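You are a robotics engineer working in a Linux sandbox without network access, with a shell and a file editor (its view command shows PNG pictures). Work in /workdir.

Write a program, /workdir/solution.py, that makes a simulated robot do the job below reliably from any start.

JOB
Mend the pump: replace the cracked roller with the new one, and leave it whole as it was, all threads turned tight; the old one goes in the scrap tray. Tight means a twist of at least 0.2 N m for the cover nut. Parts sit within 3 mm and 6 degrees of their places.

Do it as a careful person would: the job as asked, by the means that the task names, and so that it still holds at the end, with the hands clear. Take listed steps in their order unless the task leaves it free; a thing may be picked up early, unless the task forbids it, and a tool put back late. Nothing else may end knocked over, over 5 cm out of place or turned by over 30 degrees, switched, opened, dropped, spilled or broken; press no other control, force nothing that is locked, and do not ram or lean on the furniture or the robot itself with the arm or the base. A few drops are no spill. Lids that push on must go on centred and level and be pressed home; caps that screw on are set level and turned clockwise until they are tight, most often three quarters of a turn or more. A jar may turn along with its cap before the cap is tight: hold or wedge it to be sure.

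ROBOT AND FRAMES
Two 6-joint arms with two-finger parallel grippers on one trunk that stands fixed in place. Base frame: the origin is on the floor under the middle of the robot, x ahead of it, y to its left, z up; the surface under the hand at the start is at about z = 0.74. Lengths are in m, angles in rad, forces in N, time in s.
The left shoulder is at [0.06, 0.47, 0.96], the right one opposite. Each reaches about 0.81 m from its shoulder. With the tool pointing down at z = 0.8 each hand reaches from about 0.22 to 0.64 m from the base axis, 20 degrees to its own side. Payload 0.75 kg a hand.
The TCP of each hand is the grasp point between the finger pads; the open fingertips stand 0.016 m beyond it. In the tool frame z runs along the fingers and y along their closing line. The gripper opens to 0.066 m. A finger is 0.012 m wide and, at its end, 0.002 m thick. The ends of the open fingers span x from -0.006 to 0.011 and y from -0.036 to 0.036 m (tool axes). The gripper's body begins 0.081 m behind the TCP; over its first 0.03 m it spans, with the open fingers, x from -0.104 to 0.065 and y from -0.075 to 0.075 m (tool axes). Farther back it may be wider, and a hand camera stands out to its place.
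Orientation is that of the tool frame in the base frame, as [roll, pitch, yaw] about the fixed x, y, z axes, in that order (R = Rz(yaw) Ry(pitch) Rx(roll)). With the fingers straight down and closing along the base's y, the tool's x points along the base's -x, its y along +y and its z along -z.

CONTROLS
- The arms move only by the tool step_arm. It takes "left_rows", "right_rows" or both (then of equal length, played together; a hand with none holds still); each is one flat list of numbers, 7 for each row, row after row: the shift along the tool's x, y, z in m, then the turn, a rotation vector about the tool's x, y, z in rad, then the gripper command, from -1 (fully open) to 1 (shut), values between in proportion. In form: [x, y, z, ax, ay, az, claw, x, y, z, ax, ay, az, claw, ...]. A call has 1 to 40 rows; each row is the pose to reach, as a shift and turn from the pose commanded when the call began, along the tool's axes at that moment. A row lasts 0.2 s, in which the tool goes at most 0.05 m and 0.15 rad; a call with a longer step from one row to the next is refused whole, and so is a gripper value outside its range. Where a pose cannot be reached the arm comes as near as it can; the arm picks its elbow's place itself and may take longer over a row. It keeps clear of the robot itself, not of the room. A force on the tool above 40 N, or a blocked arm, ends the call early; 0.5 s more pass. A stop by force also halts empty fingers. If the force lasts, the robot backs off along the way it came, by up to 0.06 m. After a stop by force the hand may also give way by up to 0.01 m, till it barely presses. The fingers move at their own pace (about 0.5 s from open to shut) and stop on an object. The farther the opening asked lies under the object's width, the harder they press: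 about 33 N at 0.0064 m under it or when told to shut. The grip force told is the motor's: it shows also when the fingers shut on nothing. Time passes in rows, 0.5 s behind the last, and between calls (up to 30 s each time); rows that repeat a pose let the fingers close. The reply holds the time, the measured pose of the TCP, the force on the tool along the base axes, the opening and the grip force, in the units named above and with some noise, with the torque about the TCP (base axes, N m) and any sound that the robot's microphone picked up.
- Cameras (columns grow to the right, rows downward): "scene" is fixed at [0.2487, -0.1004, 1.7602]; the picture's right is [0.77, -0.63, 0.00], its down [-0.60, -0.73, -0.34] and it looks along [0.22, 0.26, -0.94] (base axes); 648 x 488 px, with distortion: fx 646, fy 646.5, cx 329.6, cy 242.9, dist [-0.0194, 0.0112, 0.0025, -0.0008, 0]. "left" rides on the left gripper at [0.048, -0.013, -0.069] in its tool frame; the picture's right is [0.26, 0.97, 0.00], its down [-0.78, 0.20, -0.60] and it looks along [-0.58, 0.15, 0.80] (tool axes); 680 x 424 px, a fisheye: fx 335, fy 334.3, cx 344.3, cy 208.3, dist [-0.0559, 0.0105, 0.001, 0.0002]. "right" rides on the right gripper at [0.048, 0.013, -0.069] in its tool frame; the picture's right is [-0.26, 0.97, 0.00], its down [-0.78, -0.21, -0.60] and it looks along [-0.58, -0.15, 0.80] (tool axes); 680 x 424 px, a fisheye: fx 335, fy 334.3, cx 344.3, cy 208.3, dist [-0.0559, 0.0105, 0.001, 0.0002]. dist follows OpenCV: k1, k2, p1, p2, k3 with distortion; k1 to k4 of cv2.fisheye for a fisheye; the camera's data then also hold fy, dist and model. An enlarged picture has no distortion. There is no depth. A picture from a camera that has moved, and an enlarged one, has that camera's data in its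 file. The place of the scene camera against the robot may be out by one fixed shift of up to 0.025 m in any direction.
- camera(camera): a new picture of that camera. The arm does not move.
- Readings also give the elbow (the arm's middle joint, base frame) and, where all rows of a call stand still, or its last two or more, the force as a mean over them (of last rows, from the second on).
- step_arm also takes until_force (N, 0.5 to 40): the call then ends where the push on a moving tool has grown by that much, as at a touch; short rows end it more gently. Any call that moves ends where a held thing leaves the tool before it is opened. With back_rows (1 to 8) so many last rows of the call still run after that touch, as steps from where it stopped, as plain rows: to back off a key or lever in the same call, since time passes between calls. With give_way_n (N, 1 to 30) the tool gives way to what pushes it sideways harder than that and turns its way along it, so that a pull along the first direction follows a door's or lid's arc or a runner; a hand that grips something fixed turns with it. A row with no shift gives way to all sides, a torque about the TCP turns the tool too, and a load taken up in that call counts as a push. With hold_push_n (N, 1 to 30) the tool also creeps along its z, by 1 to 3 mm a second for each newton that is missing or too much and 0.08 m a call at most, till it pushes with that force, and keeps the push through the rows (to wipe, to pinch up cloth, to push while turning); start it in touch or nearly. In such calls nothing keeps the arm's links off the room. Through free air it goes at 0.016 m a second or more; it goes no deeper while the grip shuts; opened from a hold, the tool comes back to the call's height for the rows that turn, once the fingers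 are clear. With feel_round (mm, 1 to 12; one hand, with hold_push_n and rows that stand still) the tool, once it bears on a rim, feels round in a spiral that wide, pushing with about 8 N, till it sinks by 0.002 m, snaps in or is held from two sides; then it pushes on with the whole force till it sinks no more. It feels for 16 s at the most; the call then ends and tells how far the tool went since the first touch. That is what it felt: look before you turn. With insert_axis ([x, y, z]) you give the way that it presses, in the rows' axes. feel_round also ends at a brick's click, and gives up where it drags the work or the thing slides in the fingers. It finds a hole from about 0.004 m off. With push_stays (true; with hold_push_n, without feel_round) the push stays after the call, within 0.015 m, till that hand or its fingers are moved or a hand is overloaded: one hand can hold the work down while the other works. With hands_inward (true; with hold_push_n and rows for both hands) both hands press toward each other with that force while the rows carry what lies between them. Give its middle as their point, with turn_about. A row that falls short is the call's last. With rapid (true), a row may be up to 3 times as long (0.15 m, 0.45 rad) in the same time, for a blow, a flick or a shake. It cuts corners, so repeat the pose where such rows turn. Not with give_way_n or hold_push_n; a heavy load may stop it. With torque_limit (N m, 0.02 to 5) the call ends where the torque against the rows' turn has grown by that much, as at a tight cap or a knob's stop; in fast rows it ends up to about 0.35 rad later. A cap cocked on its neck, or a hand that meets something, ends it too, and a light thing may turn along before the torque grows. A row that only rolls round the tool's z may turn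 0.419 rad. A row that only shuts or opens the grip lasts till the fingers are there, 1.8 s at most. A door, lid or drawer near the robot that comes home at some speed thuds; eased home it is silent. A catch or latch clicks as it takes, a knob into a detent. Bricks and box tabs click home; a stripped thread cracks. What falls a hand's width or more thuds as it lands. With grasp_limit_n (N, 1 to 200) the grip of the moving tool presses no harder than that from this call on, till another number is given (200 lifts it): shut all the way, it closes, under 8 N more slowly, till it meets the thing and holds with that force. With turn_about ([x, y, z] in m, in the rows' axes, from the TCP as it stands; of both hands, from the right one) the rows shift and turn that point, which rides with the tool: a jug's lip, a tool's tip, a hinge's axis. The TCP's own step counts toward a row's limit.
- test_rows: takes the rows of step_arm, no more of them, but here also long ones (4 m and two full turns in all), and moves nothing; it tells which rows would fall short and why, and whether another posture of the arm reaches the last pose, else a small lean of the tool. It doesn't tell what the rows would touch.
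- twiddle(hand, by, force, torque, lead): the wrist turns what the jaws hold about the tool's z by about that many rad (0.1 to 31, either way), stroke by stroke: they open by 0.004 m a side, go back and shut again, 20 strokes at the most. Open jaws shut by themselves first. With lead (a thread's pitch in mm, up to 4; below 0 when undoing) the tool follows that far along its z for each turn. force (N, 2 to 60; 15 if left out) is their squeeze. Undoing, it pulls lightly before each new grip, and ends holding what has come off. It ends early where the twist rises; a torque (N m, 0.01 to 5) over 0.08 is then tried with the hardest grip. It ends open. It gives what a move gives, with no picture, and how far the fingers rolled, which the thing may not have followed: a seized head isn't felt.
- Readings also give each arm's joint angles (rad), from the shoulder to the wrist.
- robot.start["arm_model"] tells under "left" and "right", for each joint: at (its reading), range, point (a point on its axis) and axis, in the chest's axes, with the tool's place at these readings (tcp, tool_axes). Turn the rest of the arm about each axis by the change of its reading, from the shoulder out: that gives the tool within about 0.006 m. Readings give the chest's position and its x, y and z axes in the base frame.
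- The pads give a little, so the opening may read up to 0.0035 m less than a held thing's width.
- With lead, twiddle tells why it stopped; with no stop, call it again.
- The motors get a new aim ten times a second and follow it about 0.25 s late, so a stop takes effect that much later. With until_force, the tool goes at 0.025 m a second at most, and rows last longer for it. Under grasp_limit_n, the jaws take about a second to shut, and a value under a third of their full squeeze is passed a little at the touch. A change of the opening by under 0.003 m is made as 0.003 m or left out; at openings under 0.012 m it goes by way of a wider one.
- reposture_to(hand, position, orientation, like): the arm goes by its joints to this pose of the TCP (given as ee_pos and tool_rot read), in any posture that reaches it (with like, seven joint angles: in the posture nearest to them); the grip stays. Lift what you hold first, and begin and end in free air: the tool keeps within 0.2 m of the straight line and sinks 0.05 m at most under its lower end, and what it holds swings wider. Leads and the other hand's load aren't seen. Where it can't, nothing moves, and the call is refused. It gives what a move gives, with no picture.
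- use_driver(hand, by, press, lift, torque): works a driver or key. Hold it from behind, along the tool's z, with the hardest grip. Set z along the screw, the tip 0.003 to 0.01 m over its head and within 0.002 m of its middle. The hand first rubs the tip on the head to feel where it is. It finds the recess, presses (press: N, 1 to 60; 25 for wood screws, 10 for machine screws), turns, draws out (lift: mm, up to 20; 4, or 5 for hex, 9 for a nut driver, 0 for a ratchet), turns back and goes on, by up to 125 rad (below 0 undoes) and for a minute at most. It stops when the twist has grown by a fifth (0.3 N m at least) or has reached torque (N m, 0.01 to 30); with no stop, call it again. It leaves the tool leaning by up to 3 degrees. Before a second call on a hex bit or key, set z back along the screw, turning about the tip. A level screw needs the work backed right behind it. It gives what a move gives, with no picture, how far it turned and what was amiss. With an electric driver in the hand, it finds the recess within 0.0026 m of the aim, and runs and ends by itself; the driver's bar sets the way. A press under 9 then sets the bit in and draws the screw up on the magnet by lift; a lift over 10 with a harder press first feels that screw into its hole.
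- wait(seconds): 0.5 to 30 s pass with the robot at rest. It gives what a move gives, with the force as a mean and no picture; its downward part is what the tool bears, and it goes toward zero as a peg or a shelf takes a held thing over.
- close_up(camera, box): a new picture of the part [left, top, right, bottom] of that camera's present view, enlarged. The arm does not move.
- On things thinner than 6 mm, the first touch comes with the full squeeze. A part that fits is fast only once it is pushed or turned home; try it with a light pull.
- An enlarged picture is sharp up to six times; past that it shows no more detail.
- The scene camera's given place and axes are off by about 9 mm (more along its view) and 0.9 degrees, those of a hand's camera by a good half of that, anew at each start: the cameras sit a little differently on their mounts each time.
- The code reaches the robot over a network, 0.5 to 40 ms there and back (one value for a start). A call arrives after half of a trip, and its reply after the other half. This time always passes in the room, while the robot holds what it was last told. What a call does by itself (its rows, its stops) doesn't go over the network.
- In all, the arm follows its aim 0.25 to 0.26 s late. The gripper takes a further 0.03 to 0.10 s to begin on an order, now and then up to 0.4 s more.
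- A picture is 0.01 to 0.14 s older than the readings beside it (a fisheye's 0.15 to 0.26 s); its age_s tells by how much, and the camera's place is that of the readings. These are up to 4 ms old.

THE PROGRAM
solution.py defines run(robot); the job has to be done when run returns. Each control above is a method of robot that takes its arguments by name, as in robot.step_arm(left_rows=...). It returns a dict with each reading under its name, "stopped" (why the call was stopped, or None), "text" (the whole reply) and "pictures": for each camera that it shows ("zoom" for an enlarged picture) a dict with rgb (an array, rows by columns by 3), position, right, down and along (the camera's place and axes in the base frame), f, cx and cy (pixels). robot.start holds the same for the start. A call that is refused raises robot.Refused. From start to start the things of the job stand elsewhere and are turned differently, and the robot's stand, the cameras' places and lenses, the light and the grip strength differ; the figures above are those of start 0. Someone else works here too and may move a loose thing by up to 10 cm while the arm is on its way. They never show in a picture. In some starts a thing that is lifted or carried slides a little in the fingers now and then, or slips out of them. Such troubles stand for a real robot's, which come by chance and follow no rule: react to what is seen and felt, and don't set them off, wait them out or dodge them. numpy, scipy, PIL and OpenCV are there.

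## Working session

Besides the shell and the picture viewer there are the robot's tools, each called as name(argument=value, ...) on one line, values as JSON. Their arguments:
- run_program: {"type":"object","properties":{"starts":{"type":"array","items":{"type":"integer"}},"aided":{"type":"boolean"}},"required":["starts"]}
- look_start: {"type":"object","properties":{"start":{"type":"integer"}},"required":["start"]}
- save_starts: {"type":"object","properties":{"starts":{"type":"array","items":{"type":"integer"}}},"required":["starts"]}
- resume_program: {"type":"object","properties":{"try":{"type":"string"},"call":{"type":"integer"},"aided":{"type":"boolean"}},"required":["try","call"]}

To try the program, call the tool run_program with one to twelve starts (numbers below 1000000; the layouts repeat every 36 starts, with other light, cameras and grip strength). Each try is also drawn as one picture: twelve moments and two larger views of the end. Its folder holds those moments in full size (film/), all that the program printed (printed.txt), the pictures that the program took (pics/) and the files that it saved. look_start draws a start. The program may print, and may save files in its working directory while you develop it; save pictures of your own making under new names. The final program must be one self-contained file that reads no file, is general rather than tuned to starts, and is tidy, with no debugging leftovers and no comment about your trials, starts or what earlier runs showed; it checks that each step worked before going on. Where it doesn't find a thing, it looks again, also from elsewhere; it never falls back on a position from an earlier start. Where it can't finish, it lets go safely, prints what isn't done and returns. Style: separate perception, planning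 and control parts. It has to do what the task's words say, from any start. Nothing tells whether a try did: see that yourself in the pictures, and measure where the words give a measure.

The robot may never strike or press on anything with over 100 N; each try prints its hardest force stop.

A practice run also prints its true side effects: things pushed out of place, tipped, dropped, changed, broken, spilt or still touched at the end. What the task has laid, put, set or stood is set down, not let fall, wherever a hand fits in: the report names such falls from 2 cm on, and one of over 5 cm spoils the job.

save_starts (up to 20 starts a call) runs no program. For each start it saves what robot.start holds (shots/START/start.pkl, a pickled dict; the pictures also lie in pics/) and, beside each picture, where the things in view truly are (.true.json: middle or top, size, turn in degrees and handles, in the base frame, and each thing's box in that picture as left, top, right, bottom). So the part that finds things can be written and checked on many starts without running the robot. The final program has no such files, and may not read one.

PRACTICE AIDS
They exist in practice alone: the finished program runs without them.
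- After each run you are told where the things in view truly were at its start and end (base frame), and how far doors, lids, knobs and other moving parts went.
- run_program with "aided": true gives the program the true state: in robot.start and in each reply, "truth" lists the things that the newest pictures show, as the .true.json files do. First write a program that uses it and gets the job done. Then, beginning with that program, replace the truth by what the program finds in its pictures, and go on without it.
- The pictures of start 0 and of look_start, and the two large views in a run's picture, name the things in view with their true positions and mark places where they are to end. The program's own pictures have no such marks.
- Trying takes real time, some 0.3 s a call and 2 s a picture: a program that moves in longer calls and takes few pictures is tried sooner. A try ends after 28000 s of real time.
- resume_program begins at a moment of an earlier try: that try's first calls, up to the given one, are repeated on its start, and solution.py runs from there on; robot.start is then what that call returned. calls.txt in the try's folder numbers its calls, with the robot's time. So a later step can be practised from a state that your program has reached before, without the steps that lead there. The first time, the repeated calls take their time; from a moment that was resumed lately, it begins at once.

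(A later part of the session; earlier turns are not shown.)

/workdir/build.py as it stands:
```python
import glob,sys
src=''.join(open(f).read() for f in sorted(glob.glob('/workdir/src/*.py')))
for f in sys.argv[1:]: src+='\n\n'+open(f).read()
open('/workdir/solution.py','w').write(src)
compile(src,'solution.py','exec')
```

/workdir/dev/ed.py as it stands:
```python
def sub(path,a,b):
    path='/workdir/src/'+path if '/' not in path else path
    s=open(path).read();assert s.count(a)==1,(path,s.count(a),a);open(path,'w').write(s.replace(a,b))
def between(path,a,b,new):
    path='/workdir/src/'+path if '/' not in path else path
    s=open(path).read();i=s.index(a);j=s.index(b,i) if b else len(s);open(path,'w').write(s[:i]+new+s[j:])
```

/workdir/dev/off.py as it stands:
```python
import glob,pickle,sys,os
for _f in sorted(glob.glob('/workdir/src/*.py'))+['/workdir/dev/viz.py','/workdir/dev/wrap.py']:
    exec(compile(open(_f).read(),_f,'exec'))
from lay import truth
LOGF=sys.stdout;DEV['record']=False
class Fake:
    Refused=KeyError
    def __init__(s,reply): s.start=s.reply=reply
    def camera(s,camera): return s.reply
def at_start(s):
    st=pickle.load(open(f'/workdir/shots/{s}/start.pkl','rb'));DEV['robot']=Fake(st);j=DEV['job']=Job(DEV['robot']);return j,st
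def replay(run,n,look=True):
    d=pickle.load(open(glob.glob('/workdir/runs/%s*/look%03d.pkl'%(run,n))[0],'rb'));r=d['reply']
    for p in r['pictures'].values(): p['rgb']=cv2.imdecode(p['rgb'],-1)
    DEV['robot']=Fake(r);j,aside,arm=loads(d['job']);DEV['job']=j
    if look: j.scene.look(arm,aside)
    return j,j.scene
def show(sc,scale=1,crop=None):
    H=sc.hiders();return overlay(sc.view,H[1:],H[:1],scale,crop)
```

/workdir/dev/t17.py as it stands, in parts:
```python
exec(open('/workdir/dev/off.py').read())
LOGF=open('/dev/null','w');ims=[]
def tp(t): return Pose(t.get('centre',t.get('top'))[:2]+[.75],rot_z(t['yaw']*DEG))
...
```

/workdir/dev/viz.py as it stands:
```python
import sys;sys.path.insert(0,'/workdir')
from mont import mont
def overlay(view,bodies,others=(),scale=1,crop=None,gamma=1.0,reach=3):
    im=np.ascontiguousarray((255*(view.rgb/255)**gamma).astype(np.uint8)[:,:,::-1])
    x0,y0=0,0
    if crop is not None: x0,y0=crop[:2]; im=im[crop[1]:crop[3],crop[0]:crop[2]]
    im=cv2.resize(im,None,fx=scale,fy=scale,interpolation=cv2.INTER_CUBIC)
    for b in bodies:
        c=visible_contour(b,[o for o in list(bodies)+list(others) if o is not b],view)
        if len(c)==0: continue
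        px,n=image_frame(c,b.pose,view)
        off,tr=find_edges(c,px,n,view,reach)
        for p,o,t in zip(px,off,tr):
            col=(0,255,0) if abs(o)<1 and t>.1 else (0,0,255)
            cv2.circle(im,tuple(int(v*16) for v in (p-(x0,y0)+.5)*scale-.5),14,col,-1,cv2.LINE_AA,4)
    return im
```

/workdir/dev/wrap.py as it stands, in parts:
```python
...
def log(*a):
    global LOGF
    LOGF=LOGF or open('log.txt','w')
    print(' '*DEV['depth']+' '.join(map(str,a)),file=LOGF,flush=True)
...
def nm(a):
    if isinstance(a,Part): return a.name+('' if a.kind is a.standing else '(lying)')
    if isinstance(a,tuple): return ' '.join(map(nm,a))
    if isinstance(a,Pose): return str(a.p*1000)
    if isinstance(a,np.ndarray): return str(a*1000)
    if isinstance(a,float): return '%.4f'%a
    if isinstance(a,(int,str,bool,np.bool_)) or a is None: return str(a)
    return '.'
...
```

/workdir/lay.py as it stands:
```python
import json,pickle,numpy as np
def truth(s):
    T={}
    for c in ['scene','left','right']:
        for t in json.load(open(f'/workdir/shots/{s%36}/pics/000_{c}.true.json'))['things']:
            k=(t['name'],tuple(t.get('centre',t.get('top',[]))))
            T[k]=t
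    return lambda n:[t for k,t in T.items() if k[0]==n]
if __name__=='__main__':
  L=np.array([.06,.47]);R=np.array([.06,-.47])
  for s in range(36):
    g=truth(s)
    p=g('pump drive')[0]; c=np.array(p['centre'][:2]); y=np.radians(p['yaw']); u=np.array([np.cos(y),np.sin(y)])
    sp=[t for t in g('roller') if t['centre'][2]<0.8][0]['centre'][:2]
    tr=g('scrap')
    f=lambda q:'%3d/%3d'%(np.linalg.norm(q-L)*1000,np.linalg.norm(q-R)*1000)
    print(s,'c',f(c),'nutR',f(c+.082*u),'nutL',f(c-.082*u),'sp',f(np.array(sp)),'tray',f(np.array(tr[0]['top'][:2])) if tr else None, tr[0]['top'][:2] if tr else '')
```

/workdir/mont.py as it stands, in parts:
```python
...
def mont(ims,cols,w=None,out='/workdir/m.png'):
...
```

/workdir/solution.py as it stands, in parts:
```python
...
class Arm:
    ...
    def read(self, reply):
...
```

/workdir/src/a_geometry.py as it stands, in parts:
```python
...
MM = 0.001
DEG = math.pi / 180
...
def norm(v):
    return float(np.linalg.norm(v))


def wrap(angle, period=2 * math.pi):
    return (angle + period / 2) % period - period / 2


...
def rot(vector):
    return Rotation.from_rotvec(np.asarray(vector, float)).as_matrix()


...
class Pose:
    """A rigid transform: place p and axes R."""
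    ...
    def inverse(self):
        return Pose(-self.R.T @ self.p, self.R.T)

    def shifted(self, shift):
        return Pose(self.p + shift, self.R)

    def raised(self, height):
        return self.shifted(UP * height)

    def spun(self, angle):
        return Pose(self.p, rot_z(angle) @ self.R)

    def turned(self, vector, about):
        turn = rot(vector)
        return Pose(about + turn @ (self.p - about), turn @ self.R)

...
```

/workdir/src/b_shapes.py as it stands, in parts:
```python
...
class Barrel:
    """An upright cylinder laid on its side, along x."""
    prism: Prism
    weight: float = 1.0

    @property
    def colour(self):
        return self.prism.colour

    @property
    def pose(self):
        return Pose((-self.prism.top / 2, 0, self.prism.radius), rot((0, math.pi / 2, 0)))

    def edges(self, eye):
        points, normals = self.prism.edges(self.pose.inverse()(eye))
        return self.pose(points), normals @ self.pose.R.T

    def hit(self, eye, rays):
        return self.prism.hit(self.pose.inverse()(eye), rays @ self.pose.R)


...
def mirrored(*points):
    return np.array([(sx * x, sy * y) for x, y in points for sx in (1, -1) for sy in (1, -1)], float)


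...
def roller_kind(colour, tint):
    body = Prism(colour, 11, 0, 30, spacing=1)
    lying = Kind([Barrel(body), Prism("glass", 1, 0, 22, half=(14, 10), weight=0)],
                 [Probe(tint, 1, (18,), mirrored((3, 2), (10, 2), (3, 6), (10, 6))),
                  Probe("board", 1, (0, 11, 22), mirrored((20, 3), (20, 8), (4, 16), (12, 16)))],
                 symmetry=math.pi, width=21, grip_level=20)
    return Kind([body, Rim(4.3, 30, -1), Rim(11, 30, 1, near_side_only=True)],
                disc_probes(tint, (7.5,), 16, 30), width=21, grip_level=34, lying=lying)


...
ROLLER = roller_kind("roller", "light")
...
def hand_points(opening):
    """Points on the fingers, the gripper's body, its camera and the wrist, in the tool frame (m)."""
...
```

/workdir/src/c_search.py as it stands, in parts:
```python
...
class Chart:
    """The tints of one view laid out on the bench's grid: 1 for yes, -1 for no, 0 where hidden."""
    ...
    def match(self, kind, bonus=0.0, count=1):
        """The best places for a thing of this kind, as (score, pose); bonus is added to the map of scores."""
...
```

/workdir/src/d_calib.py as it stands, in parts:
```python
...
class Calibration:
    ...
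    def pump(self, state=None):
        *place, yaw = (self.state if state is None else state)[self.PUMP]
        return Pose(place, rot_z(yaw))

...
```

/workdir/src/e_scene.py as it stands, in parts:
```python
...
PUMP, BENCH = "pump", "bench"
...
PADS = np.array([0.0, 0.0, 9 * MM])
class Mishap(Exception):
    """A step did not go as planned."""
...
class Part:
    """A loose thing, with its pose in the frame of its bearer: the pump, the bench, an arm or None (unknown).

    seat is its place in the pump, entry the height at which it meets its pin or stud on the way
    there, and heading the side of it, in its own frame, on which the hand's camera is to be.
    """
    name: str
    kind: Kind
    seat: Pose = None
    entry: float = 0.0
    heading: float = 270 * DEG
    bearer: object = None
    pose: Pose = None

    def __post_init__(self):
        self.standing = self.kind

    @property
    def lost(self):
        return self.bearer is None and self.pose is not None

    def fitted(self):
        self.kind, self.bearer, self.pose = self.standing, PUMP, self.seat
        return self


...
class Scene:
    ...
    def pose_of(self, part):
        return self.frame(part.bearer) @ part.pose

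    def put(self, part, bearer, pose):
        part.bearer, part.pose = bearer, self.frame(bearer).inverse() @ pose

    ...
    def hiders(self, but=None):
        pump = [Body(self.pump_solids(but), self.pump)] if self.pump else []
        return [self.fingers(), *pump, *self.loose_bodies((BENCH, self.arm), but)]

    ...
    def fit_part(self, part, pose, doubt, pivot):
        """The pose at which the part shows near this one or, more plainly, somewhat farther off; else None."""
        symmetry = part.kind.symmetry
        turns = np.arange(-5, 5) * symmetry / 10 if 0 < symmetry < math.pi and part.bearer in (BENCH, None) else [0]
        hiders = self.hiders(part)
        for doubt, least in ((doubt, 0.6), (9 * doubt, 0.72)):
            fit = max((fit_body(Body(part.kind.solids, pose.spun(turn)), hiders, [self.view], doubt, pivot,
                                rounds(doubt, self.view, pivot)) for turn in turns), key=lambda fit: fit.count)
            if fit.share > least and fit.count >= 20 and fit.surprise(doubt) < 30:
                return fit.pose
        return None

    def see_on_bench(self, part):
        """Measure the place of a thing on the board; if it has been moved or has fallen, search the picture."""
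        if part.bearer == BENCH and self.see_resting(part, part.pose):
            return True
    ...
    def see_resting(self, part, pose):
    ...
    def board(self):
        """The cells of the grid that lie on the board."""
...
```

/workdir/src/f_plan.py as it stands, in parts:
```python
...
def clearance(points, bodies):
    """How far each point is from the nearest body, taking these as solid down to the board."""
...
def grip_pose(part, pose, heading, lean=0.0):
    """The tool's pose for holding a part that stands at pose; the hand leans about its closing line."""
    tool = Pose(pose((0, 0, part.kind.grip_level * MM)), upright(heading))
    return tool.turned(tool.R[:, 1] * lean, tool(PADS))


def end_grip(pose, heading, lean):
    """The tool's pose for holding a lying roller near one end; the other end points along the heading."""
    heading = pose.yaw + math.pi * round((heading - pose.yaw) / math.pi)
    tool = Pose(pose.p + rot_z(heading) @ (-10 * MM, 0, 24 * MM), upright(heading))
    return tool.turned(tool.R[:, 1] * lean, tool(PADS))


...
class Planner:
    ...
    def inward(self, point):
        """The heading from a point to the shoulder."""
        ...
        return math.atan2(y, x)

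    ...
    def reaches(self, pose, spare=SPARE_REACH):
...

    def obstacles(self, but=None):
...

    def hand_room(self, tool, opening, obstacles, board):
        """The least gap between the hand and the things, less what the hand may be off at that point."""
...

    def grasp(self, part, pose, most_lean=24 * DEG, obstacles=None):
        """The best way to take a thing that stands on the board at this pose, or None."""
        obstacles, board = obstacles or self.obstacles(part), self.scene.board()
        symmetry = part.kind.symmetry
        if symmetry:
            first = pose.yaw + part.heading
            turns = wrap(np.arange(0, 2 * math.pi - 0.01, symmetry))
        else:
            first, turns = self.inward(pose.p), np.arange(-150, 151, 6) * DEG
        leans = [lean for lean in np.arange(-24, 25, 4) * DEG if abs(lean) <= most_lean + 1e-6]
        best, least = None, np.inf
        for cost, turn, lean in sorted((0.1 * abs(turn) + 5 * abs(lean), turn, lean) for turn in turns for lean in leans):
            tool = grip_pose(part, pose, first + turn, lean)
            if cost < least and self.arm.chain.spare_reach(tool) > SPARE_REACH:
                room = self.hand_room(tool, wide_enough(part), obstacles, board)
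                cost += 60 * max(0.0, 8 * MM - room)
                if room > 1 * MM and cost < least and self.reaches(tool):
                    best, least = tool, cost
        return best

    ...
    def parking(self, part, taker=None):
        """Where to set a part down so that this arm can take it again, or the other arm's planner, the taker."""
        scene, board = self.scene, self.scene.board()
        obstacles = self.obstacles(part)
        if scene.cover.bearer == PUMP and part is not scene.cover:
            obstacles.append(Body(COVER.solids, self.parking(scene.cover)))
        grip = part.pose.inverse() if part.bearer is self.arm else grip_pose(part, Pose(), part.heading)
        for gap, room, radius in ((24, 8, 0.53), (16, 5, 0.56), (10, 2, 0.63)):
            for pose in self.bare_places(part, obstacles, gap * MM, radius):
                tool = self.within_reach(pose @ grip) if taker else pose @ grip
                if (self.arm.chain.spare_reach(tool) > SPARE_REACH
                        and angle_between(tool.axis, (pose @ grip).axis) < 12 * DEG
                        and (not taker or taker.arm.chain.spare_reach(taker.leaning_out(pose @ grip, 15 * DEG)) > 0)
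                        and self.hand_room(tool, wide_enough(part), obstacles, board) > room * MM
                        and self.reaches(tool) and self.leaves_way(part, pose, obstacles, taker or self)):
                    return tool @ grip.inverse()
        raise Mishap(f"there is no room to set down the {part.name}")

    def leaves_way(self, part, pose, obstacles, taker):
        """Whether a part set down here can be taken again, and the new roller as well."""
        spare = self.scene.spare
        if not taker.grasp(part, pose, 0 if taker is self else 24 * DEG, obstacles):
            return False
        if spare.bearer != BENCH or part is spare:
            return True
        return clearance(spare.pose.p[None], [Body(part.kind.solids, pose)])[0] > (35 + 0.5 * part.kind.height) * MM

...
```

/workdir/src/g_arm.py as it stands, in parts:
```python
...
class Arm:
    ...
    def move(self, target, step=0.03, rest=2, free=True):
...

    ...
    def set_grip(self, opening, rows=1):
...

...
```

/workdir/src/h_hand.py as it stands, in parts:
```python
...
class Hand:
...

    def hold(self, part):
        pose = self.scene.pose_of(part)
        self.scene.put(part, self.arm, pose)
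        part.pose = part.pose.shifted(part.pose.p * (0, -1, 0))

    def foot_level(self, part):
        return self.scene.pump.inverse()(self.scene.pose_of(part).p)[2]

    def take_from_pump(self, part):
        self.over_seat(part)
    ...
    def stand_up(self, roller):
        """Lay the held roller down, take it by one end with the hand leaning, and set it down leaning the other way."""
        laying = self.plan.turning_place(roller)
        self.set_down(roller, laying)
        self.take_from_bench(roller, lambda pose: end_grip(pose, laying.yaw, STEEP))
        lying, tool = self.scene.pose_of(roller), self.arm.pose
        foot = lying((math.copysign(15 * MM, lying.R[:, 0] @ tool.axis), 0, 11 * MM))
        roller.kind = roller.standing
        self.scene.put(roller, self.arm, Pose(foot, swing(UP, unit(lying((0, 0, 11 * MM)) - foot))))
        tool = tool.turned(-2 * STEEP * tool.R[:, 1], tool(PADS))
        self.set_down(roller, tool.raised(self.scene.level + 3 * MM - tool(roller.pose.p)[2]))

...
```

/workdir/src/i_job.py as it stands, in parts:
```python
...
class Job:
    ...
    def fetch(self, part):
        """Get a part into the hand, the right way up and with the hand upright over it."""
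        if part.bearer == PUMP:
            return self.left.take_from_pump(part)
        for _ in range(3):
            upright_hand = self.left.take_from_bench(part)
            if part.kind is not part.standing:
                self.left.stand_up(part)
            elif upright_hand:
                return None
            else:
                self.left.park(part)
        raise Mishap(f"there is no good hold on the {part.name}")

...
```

```bash
cd /workdir/dev && python3 - <<'EOF'
from ed import *
sub('f_plan.py',"most_lean=24 * DEG, obstacles=None):","most_lean=24 * DEG, obstacles=None, least_room=1 * MM):")
sub('f_plan.py',"if room > 1 * MM and cost < least","if room > least_room and cost < least")
sub('f_plan.py',"self.leaves_way(part, pose, obstacles, taker or self)):","self.leaves_way(part, pose, obstacles, taker or self, room * MM)):")
sub('f_plan.py',"def leaves_way(self, part, pose, obstacles, taker):","def leaves_way(self, part, pose, obstacles, taker, room):")
sub('f_plan.py',"0 if taker is self else 24 * DEG, obstacles):","0 if taker is self else 20 * DEG, obstacles, room):")
EOF
python3 t17.py 8 12 14 15 18 27 28 29 31 35 24 26 | cut -c1-130
cat > inj.py <<'EOF'
# fault injection: drop named parts once, right after they have been lifted
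DROPS=DEV.setdefault('drops',{})
def inject(cls,name):
    f=getattr(cls,name)
    def g(s,part,*a,**k):
        r=f(s,part,*a,**k)
        how=DROPS.pop((name,part.name),None)
        if how:
            height,lean=how;T=s.arm.pose.raised(height*MM);s.arm.move(T,.02)
            if lean: s.arm.move(T.turned(T.R[:,1]*lean*DEG,T(PADS)),.02)
            log('INJECT drop',part.name);s.arm.set_grip(.05,4);raise Mishap('injected drop')
        return r
    setattr(cls,name,g)
inject(Hand,'take_from_bench');inject(Hand,'take_from_pump')
EOF
cd .. ; for r in 91 96; do grep '^STEP [78]' runs/026_start$r/log.txt; done; t=$(grep '^STEP 8' runs/026_start91/log.txt | sed 's/.*t=//'); grep " $t s" runs/026_start91/calls.txt | cut -c1-60;  head -3 runs/026_start91/calls.txt | cut -c1-100
```

```text
8 tow left  41 -> 39 mm 5 deg lean 0.0 hand0 Rg0 R18 spare 0 h0 room 24 far 521 5s
12 tow left  34 -> 31 mm 5 deg lean 0.0 hand0 Rg0 R2 spare 0 h0 room 26 far 449 10s
14 lean 0.0 hand0 Rg0 R0 spare 0 h0 room 26 far 519 6s
15 lean 0.0 hand0 Rg0 R0 spare 0 h0 room 31 far 570 5s
18 lean 0.0 hand0 Rg0 R0 spare 4 h-78 room 8 far 549 2s
27 lean 2.0 hand0 Rg0 R0 spare 0 h0 room 40 far 520 4s
28 tow left  55 -> 54 mm 4 deg lean 0.0 hand0 Rg0 R29 spare 0 h0 room 24 far 556 12s
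29 tow right 25 -> 16 mm -8 deg lean 0.0 hand0 Rg0 R0 spare 0 h0 room 16 far 478 5s
31 lean 0.0 hand0 Rg0 R0 spare 0 h0 room 26 far 517 3s
35 tow left  48 -> 45 mm 8 deg lean 0.0 hand0 Rg0 R1 spare 16 h-6 room 12 far 489 3s
24 lean 0.0 L32 spare 7 h35 room 1 far 528 6s
26 lean 0.0 L14 spare 0 h-144 room 4 far 489 7s
STEP 7 put the cracked roller in the scrap tray t=488.1
STEP 8 fit the new roller t=527.2
STEP 7 put the cracked roller in the scrap tray t=578.8
STEP 8 fit the new roller t=624.7
236 527.2 s step_arm
1 3.0 s step_arm
2 3.7 s step_arm
3 6.9 s step_arm
```

```bash
cd /workdir && cat > dev/x.py <<'EOF'
DEV.update(resume='026_start91',first=8,last=9)
DROPS['take_from_bench','new roller']=(25,40)
EOF
python3 build.py dev/wrap.py dev/inj.py dev/x.py && python3 -c "import ast;ast.parse(open('solution.py').read())"
```

```text
(no output)
```

resume_program(try="026_start91", call=236, aided=true)

```text
start 91: the program ran to its end; ended at 596 s after 51 calls; force stops 0; side effects: none; picture: runs/027_start91/film.png
truly, at the start (base frame, m): pump drive middle [0.364, 0.185, 0.821], turned -85.0 degrees; roller middle [0.566, 0.093, 0.765], turned 53.0 degrees; roller middle [0.378, 0.165, 0.847], turned -85.0 degrees; roller middle [0.374, 0.208, 0.847], turned -85.0 degrees; roller plate middle [0.364, 0.185, 0.872], turned -85.0 degrees; pump cover middle [0.364, 0.185, 0.884], turned -85.0 degrees; shaft cap middle [0.364, 0.185, 0.891], turned -85.0 degrees; cover nut middle [0.357, 0.267, 0.858], turned -85.0 degrees; cover nut middle [0.37, 0.104, 0.858], turned -85.0 degrees; cracked roller middle [0.339, 0.183, 0.847], turned -85.0 degrees; scrap top [0.519, 0.023, 0.754], turned -180.0 degrees; brown mailer middle [0.415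, -0.54, 0.741], turned -90.0 degrees; brown mailer left outer wall middle [0.415, -0.4, 0.741], turned to 0.0 degrees (shut 90.0, open 0.0); brown mailer left front ear middle [0.318, -0.405, 0.741], turned to -0.0 degrees (shut 90.0, open 0.0); brown mailer front wall middle [0.317, -0.54, 0.741], turned to 0.0 degrees (shut 90.0, open 0.0); brown mailer left wall top middle [0.415, -0.365, 0.741], turned to 0.0 degrees (shut 90.0, open 0.0)
truly, at the end (base frame, m): pump drive middle [0.363, 0.185, 0.821], turned -85.0 degrees; roller middle [0.472, 0.161, 0.761], turned 54.0 degrees; roller middle [0.377, 0.165, 0.847], turned -85.0 degrees; roller middle [0.373, 0.208, 0.847], turned -85.0 degrees; roller plate middle [0.349, 0.405, 0.76], turned -125.0 degrees; pump cover middle [0.509, 0.252, 0.789], turned -70.0 degrees; shaft cap middle [0.375, 0.341, 0.758], turned -157.0 degrees; cover nut middle [0.303, 0.334, 0.758], turned 93.0 degrees; cover nut middle [0.43, 0.333, 0.758], turned 112.0 degrees; cracked roller middle [0.507, 0.03, 0.769], turned -133.0 degrees; scrap top [0.519, 0.023, 0.754], turned -180.0 degrees; brown mailer left front ear middle [0.318, -0.405, 0.741], turned to -0.0 degrees (shut 90.0, open 0.0); brown mailer left wall top middle [0.415, -0.365, 0.741], turned to 0.0 degrees (shut 90.0, open 0.0); brown mailer left inner wall middle [0.415, -0.331, 0.741], turned to 0.0 degrees (shut 90.0, open 0.0); brown mailer left outer wall middle [0.415, -0.4, 0.741], turned to 0.0 degrees (shut 90.0, open 0.0); sample label middle [0.536, -0.235, 0.815], turned -90.0 degrees
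truly, parts that move: brown mailer left outer wall turns from 90 (shut) to 0 (open) degrees: 0 at the start, 0 to 0 on the way, 0 at the end; brown mailer left front ear turns from 90 (shut) to 0 (open) degrees: -0 at the start, -0 to -0 on the way, -0 at the end; brown mailer front wall turns from 90 (shut) to 0 (open) degrees: 0 at the start, 0 to 0 on the way, 0 at the end; brown mailer left wall top turns from 90 (shut) to 0 (open) degrees: 0 at the start, 0 to 0 on the way, 0 at the end; brown mailer left inner wall turns from 90 (shut) to 0 (open) degrees: 0 at the start, 0 to 0 on the way, 0 at the end
Could not fit the new roller: there is no way to get at the new roller. Not done: fit the new roller.
```

```bash
cd /workdir && cut -c1-170 runs/027_start91/log.txt | head -50; cat > dev/t35.py <<'EOF'
import off
from off import *
off.LOGF=open('/dev/null','w')
ims=[]
for n in map(int,sys.argv[2:]):
    j,sc=replay(sys.argv[1],n);r=sc.see_on_bench(sc.spare);print(n,r,nm(sc.spare),sc.spare.pose.p,sc.spare.pose.yaw/DEG);ims.append(show(sc))
mont(ims,2,680)
EOF
cd dev; python3 t35.py 027_start91 4 5
```

```text
STEP 8 fit the new roller t=527.2
> take_from_bench new roller t=527
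 ['stopped', 'text', 'taken', 'truth', 'pictures']
 # look 1 False 2 0.00/0 d[0. 0. 0.] [0. 0. 0.]
  . fit new roller 0.99/175 d[ 1.4 -0.6  0.4] [-0.1 -0.1 -0. ]
 = see_on_bench new roller -> True TRUE [110. 194.   0.] y138 t0 | est [110.4 195.6   0.2] y85 t0.1
 ~ settle 9s [ 0.   0.7 -0.5] [-0.1 -0.  -0.1]
 # look 2 False 2 0.00/0 d[0. 0. 0.] [0. 0. 0.]
  . fit new roller 0.86/155 d[-0.3  0.6  0.8] [-0.1 -0.1 -0. ]
 = see_on_bench new roller -> True TRUE [110. 194.   0.] y138 t0 | est [109.8 195.4   0.5] y85 t0.1
 = hold new roller -> None TRUE [110. 194.   0.] y138 t0 | est [110.  195.2   0.5] y85 t0.1
INJECT drop new roller
MISHAP Mishap('injected drop') t=553
> get_clear t=553
 > search t=556
  # look 3 True 1 0.97/405 d[-0.2 -0.9 -0.3] [-0.  0.  0.]
> find new roller t=561
 > search new roller t=561
  # look 4 True 1 0.96/378 d[ 0.3 -0.1 -0.2] [ 0.  0. -0.]
   . fit new roller 0.41/79 d[  2.7 -11.6   0.1] [-0.  -0.1  0. ]
   . fit new roller 0.40/81 d[ 1.7  0.5 -0.1] [-0. -0.  0.]
   . fit new roller 0.40/50 d[ 16.  -11.3   0.1] [ 0.  -0.  -4.6]
   . fit new roller 0.33/42 d[-5.3 11.9  0.2] [-0.  -0.   5.5]
   . fit new roller 0.50/63 d[34.5 54.2  1. ] [-0.  -0.   3.4]
   . fit new roller 0.33/42 d[-16.2  11.2   0.2] [-0.  -0.   8.6]
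   . fit new roller 0.47/44 d[10.1 -9.5  0.5] [ 0.   0.1 27.3]
  = see_on_bench new roller -> False 
  # look 5 True 1 0.93/246 d[ 0.2 -0.4  0. ] [-0.  -0.  -0.1]
   . fit new roller 0.39/72 d[ 0.4  2.6 -0. ] [-0. -0. -0.]
   . fit new roller 0.25/43 d[-13.6 -10.8   0.2] [-0.  0.  0.]
   . fit new roller 0.31/31 d[18.4 -9.1  0.3] [-0. -0. -0.]
   . fit new roller 0.74/93 d[-3.1  0.5 -0. ] [0.  0.  8.4]
  = see_on_bench new roller(lying) -> True TRUE [ 33. 106.  -4.] y139 t90 | est [ 32.2 106.5  -0.1] y-134 t0.0
STEP 8 fit the new roller t=567.9
> take_from_bench new roller(lying) t=568
MISHAP Mishap('there is no way to get at the new roller') t=570
> get_clear t=570
 > search t=571
  # look 6 True 1 0.98/380 d[-0.5 -0.5 -0.4] [-0.   0.   0.1]
STEP 8 fit the new roller t=575.4
> take_from_bench new roller(lying) t=575
MISHAP Mishap('there is no way to get at the new roller') t=576
> get_clear t=576
 > search t=578
  # look 7 True 1 0.97/386 d[ 0.4  0.4 -0.2] [0.  0.  0.1]
STEP 8 fit the new roller t=579.1
> take_from_bench new roller(lying) t=579
MISHAP Mishap('there is no way to get at the new roller') t=581
> get_clear t=581
 > search t=582
4 False new roller [0. 0. 0.] 142.78522269255188
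5 True new roller(lying) [0.5 0.2 0.7] 140.56480668993532
```

View /workdir/m.png

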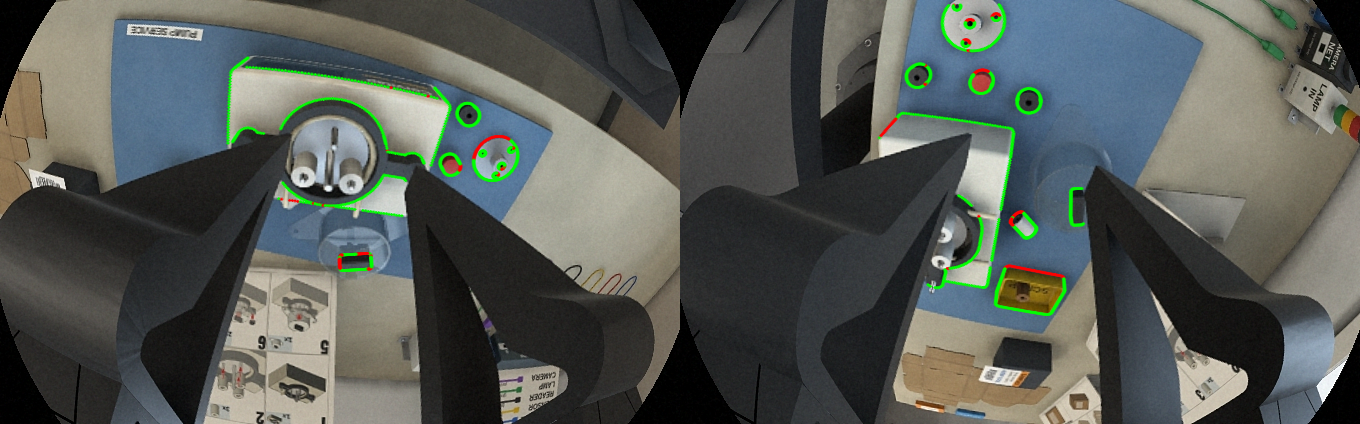

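```bash
cd /workdir/dev && cat > t36.py <<'EOF'
import off
from off import *
off.LOGF=open('/dev/null','w')
j,sc=replay('027_start91',6);P=j.left.plan;r=sc.spare;obs=P.obstacles(r);B=sc.board()
for turn in (0,90,180,270):
    out=[]
    for lean in range(-32,33,8):
        T=grip_pose(r,r.pose,r.pose.yaw+turn*DEG,lean*DEG);w=.033 if turn%180==0 else .042
        pts=T(hand_points(w));gaps=[(clearance(pts,[o])-0.04*np.linalg.norm(hand_points(w),axis=1)) for o in obs];k=np.argmin([g.min() for g in gaps])
        out.append('%d:%.0f%s(o%d z%.0f)'%(lean,1000*P.hand_room(T,w,obs,B),'' if P.reaches(T) else 'X',k,1000*hand_points(w)[gaps[k].argmin(),2]))
    print(turn,*out)
print([p.name for p in sc.parts if p.bearer==BENCH])
EOF
python3 t36.py
```

```text
0 -32:-43(o0 z-61) -24:-30(o0 z-61) -16:-24(o0 z-61) -8:-19(o0 z-61) 0:-13(o0 z-61) 8:-7(o0 z-40) 16:-2(o0 z-48) 24:4X(o0 z-48) 32:-37X(o0 z8)
90 -32:-34(o0 z-61) -24:-30(o0 z-61) -16:-24(o0 z-40) -8:-20(o0 z-40) 0:-15(o0 z-40) 8:-10(o0 z-40) 16:-5(o0 z-40) 24:-6(o3 z-56) 32:-15(o3 z-95)
180 -32:0X(o0 z-40) -24:4X(o0 z-48) -16:-2X(o0 z-48) -8:-7X(o0 z-40) 0:-12X(o0 z-40) 8:-16X(o0 z-40) 16:-21X(o0 z-40) 24:-26X(o0 z-95) 32:-36X(o0 z-95)
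270 -32:-30(o3 z-61) -24:-17(o3 z-61) -16:-5(o0 z-40) -8:-10(o0 z-40) 0:-15(o0 z-40) 8:-20(o0 z-40) 16:-24(o0 z-40) 24:-28(o0 z-40) 32:-32(o0 z-48)
['left cover nut', 'right cover nut', 'cover', 'shaft cap', 'roller plate', 'new roller', 'scrap tray']
```

```bash
cd /workdir/dev && python3 - <<'EOF'
from ed import *
between('f_plan.py','''        symmetry = part.kind.symmetry
        if symmetry:
            first = pose.yaw''','''            if cost < least and self.arm''','''        symmetry = part.kind.symmetry
        if symmetry:
            first = pose.yaw + part.heading
            skews = np.arange(-28, 29, 14) * DEG if part.lying else [0.0]
            turns = [(wrap(turn) + skew, skew) for turn in np.arange(0, 2 * math.pi - 0.01, symmetry) for skew in skews]
        else:
            first, turns = self.inward(pose.p), [(turn * DEG, 0.0) for turn in range(-150, 151, 6)]
        leans = [lean for lean in np.arange(-24, 25, 4) * DEG if abs(lean) <= most_lean + 1e-6]
        best, least = None, np.inf
        for cost, turn, lean in sorted((0.1 * abs(turn) + abs(skew) + 5 * abs(lean), turn, lean)
                                       for turn, skew in turns for lean in leans):
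            tool = grip_pose(part, pose, first + turn, lean)
''')
sub('e_scene.py','''    @property
    def lost(self):''','''    @property
    def lying(self):
        return self.kind is not self.standing

    @property
    def lost(self):''')
sub('i_job.py',"if part.kind is not part.standing:","if part.lying:")
between('h_hand.py','    def hold(self','    def foot_level','''    def hold(self, part):
        """Note a part as held: the fingers centre it between them and turn one that lies in line with them."""
        pose = self.scene.pose_of(part)
        if part.lying:
            pose = pose.spun(wrap(self.arm.pose.yaw - pose.yaw, math.pi))
        self.scene.put(part, self.arm, pose)
        part.pose = part.pose.shifted(part.pose.p * (0, -1, 0))

''')
EOF
grep -n 'heading' ../src/e_scene.py
```

```text
19:    there, and heading the side of it, in its own frame, on which the hand's camera is to be.
25:    heading: float = 270 * DEG
```

```bash
cd /workdir/dev && python3 - <<'EOF'
from ed import *
sub('b_shapes.py',"laid on its side, along x.","laid on its side, along y.")
sub('b_shapes.py',"Pose((-self.prism.top / 2, 0, self.prism.radius), rot((0, math.pi / 2, 0)))","Pose((0, -self.prism.top / 2, self.prism.radius), rot((-math.pi / 2, 0, 0)))")
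sub('b_shapes.py',"half=(14, 10)","half=(10, 14)")
sub('b_shapes.py',"mirrored((3, 2), (10, 2), (3, 6), (10, 6))","mirrored((2, 3), (2, 10), (6, 3), (6, 10))")
sub('b_shapes.py',"mirrored((20, 3), (20, 8), (4, 16), (12, 16))","mirrored((3, 20), (8, 20), (16, 4), (16, 12))")
sub('f_plan.py',"    heading = pose.yaw + math.pi * round((heading - pose.yaw) / math.pi)\n","    heading += wrap(pose.yaw + math.pi / 2 - heading, math.pi)\n")
sub('h_hand.py',"wrap(self.arm.pose.yaw - pose.yaw, math.pi)","wrap(self.arm.pose.yaw - part.heading - pose.yaw, math.pi)")
sub('h_hand.py',"lying((math.copysign(15 * MM, lying.R[:, 0] @ tool.axis), 0, 11 * MM))","lying((0, math.copysign(15 * MM, lying.R[:, 1] @ tool.axis), 11 * MM))")
EOF
cd .. && python3 build.py dev/wrap.py dev/inj.py dev/x.py
```

```text
(no output)
```

resume_program(try="026_start91", call=236, aided=true)

```text
start 91: the program ran to its end; ended at 583 s after 44 calls; force stops 0; side effects: none; picture: runs/028_start91/film.png
truly, at the start (base frame, m): pump drive middle [0.364, 0.185, 0.821], turned -85.0 degrees; roller middle [0.566, 0.093, 0.765], turned 53.0 degrees; roller middle [0.378, 0.165, 0.847], turned -85.0 degrees; roller middle [0.374, 0.208, 0.847], turned -85.0 degrees; roller plate middle [0.364, 0.185, 0.872], turned -85.0 degrees; pump cover middle [0.364, 0.185, 0.884], turned -85.0 degrees; shaft cap middle [0.364, 0.185, 0.891], turned -85.0 degrees; cover nut middle [0.357, 0.267, 0.858], turned -85.0 degrees; cover nut middle [0.37, 0.104, 0.858], turned -85.0 degrees; cracked roller middle [0.339, 0.183, 0.847], turned -85.0 degrees; scrap top [0.519, 0.023, 0.754], turned -180.0 degrees; brown mailer middle [0.415, -0.54, 0.741], turned -90.0 degrees; brown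 mailer left outer wall middle [0.415, -0.4, 0.741], turned to 0.0 degrees (shut 90.0, open 0.0); brown mailer left front ear middle [0.318, -0.405, 0.741], turned to -0.0 degrees (shut 90.0, open 0.0); brown mailer front wall middle [0.317, -0.54, 0.741], turned to 0.0 degrees (shut 90.0, open 0.0); brown mailer left wall top middle [0.415, -0.365, 0.741], turned to 0.0 degrees (shut 90.0, open 0.0)
truly, at the end (base frame, m): pump drive middle [0.363, 0.185, 0.821], turned -85.0 degrees; roller middle [0.464, 0.169, 0.769], turned 54.0 degrees; roller middle [0.377, 0.165, 0.847], turned -85.0 degrees; roller middle [0.373, 0.208, 0.847], turned -85.0 degrees; roller plate middle [0.349, 0.405, 0.76], turned -125.0 degrees; pump cover middle [0.509, 0.252, 0.789], turned -70.0 degrees; shaft cap middle [0.375, 0.341, 0.758], turned -157.0 degrees; cover nut middle [0.303, 0.334, 0.758], turned 93.0 degrees; cover nut middle [0.43, 0.333, 0.758], turned 112.0 degrees; cracked roller middle [0.507, 0.03, 0.769], turned -133.0 degrees; scrap top [0.519, 0.023, 0.754], turned -180.0 degrees; brown mailer left front ear middle [0.318, -0.405, 0.741], turned to -0.0 degrees (shut 90.0, open 0.0); brown mailer left wall top middle [0.415, -0.365, 0.741], turned to 0.0 degrees (shut 90.0, open 0.0); brown mailer left inner wall middle [0.415, -0.331, 0.741], turned to 0.0 degrees (shut 90.0, open 0.0); brown mailer left outer wall middle [0.415, -0.4, 0.741], turned to 0.0 degrees (shut 90.0, open 0.0); sample label middle [0.536, -0.235, 0.815], turned -90.0 degrees
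truly, parts that move: brown mailer left outer wall turns from 90 (shut) to 0 (open) degrees: 0 at the start, 0 to 0 on the way, 0 at the end; brown mailer left front ear turns from 90 (shut) to 0 (open) degrees: -0 at the start, -0 to -0 on the way, -0 at the end; brown mailer front wall turns from 90 (shut) to 0 (open) degrees: 0 at the start, 0 to 0 on the way, 0 at the end; brown mailer left wall top turns from 90 (shut) to 0 (open) degrees: 0 at the start, 0 to 0 on the way, 0 at the end; brown mailer left inner wall turns from 90 (shut) to 0 (open) degrees: 0 at the start, 0 to 0 on the way, 0 at the end; brown mailer left back ear turns from 90 (shut) to 0 (open) degrees: 0 at the start, 0 to 0 on the way, 0 at the end
Could not fit the new roller: there is no way to get at the new roller. Not done: fit the new roller.
```

```bash
cd /workdir && cat > lg.sh <<'EOF'
#!/bin/bash
# compact log of a run: lg.sh NNN [from pattern]
d=$(ls -d /workdir/runs/$1* | head -1); sed -n "/${2:-STEP}/,\$p" $d/log.txt | grep -v '\. fit\|# look\|v off\|v sink\|twists\|~ settle' | cut -c1-160 | head -${3:-60}
EOF
./lg.sh 028 INJECT
```

```text
bash: ./lg.sh: Permission denied
```

```bash
cd /workdir && chmod +x lg.sh && ./lg.sh 028 INJECT 14; ls -la --time-style=full-iso runs/027_start91/log.txt runs/028_start91/log.txt runs/028_start91/step08.pkl runs/027_start91/step08.pkl | cut -c30-; cd dev; python3 t35.py 028_start91 5 6
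```

```text
INJECT drop new roller
MISHAP Mishap('injected drop') t=548
> get_clear t=548
 > search t=551
> find new roller t=556
 > search new roller t=556
  = see_on_bench new roller(lying) -> True TRUE [25. 99.  4.] y139 t37 | est [ 82.  229.3   0.6] y84 t0.0
STEP 8 fit the new roller t=558.0
> take_from_bench new roller(lying) t=558
MISHAP Mishap('there is no way to get at the new roller') t=559
> get_clear t=559
 > search t=561
STEP 8 fit the new roller t=562.1
> take_from_bench new roller(lying) t=562
30 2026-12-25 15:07:21.729781928 +0000 runs/027_start91/log.txt
13 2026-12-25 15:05:52.477095860 +0000 runs/027_start91/step08.pkl
24 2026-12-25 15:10:33.361083861 +0000 runs/028_start91/log.txt
13 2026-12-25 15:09:33.813436553 +0000 runs/028_start91/step08.pkl
5 False new roller(lying) [0.6 0.1 0.7] -0.6480627132311293
6 False new roller(lying) [0.6 0.1 0.7] -0.6480627132311293
```

View /workdir/m.png

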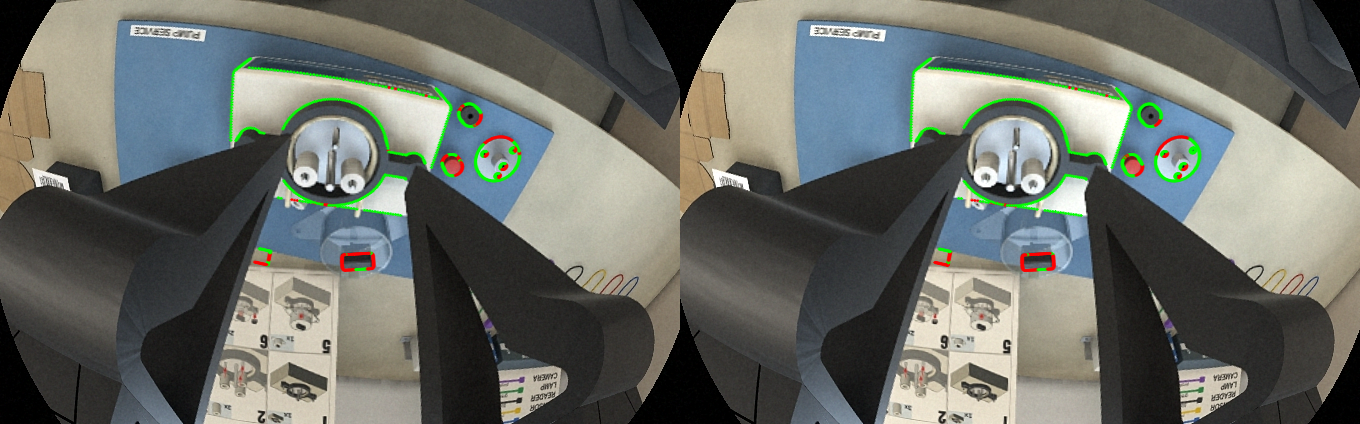

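```bash
cd /workdir/dev && cat > t37.py <<'EOF'
import off
from off import *
off.LOGF=open('/dev/null','w')
for run,n in (('027_start91',4),('027_start91',5),('028_start91',4),('028_start91',3)):
    j,sc=replay(run,n);p=sc.spare;p.bearer=None
    ch=Chart(sc.view,sc.level,sc.hiders(p))
    for kind in (ROLLER,ROLLER.lying):
        out=[]
        for score,pose in ch.match(kind,sc.board()-1.,count=3):
            p.kind=kind;DEV['fits']=[];ok=sc.see_resting(p,pose);p.bearer=None;f=max(DEV['fits'],key=lambda f:f.count)
            out.append('%.2f %s %s %.2f/%d'%(score,(sc.pump.inverse()(pose.p)[:2]*1000).round(),ok,f.share,f.count))
        print(run,n,'lying' if kind is not ROLLER else 'up',' | '.join(out))
EOF
python3 t37.py; cat t13.py | head -30
```

```text
027_start91 4 up 0.55 [164. -94.] False 0.41/79 | 0.48 [ 244. -101.] False 0.40/81 | 0.38 [ 60. 204.] False 0.36/40
027_start91 4 lying 0.73 [ 43. 217.] False 0.40/51 | 0.69 [ 22. 219.] False 0.48/60 | 0.68 [-278.   61.] False 0.41/41
027_start91 5 up 0.62 [ 27. 110.] False 0.39/72 | 0.40 [-234.  -61.] False 0.25/43 | 0.47 [126. 213.] False 0.31/31
027_start91 5 lying 1.00 [ 33. 110.] True 0.73/92 | 0.99 [287.  19.] False 0.33/42 | 0.99 [290.  52.] False 0.32/40
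028_start91 4 up 0.52 [ 244. -101.] False 0.42/82 | 0.47 [163. -94.] False 0.41/75 | 0.40 [295.   3.] False 0.19/28
028_start91 4 lying 0.74 [ 37. 218.] True 0.39/49 | 0.70 [-286.  -28.] False 0.37/46 | 0.68 [-279.   46.] False 0.33/41
028_start91 3 up 0.61 [ 244. -101.] False 0.46/89 | 0.46 [163. -94.] False 0.40/79 | 0.41 [295.   3.] False 0.19/21
028_start91 3 lying 0.72 [ 36. 218.] False 0.30/38 | 0.66 [-278.   67.] False 0.40/41 | 0.68 [-281.   26.] False 0.37/46
exec(open('/workdir/dev/off.py').read())
LOGF=open('/dev/null','w')
for s in range(36):
    j,st=at_start(s);sc=j.scene;arm=j.left.arm;g=truth(s);p=st['pictures']['left']
    m,f=fit_mount([View(p,arm.read_pose.inverse()@camera_pose(p))],.066);sc.calibration.mounts['left']=m
    t0=time.time();ok=sc.look(arm);fi=sorted(round(f.share*100) for f in DEV['fits'])[::-1][:7]
    if not ok: print(s,'NO PUMP',fi);continue
    t=g('pump drive')[0];TP=Pose(t['centre'][:2]+[.75],rot_z(t['yaw']*DEG));out=[]
    for part,tr in ((sc.spare,[t for t in g('roller') if t['centre'][2]<0.8]),(sc.tray,g('scrap tray'))):
        r=sc.see_on_bench(part);out.append((part.name[:5],fitinfo(DEV['fits'][-1],False),(sc.pump.inverse()(part.pose.p)-TP.inverse()(tr[0]['centre']))[:2]*1000 if r and tr else r))
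    print(s,fi,(sc.pump.p-TP.p)*1000,*out,'%.1fs'%(time.time()-t0))
```

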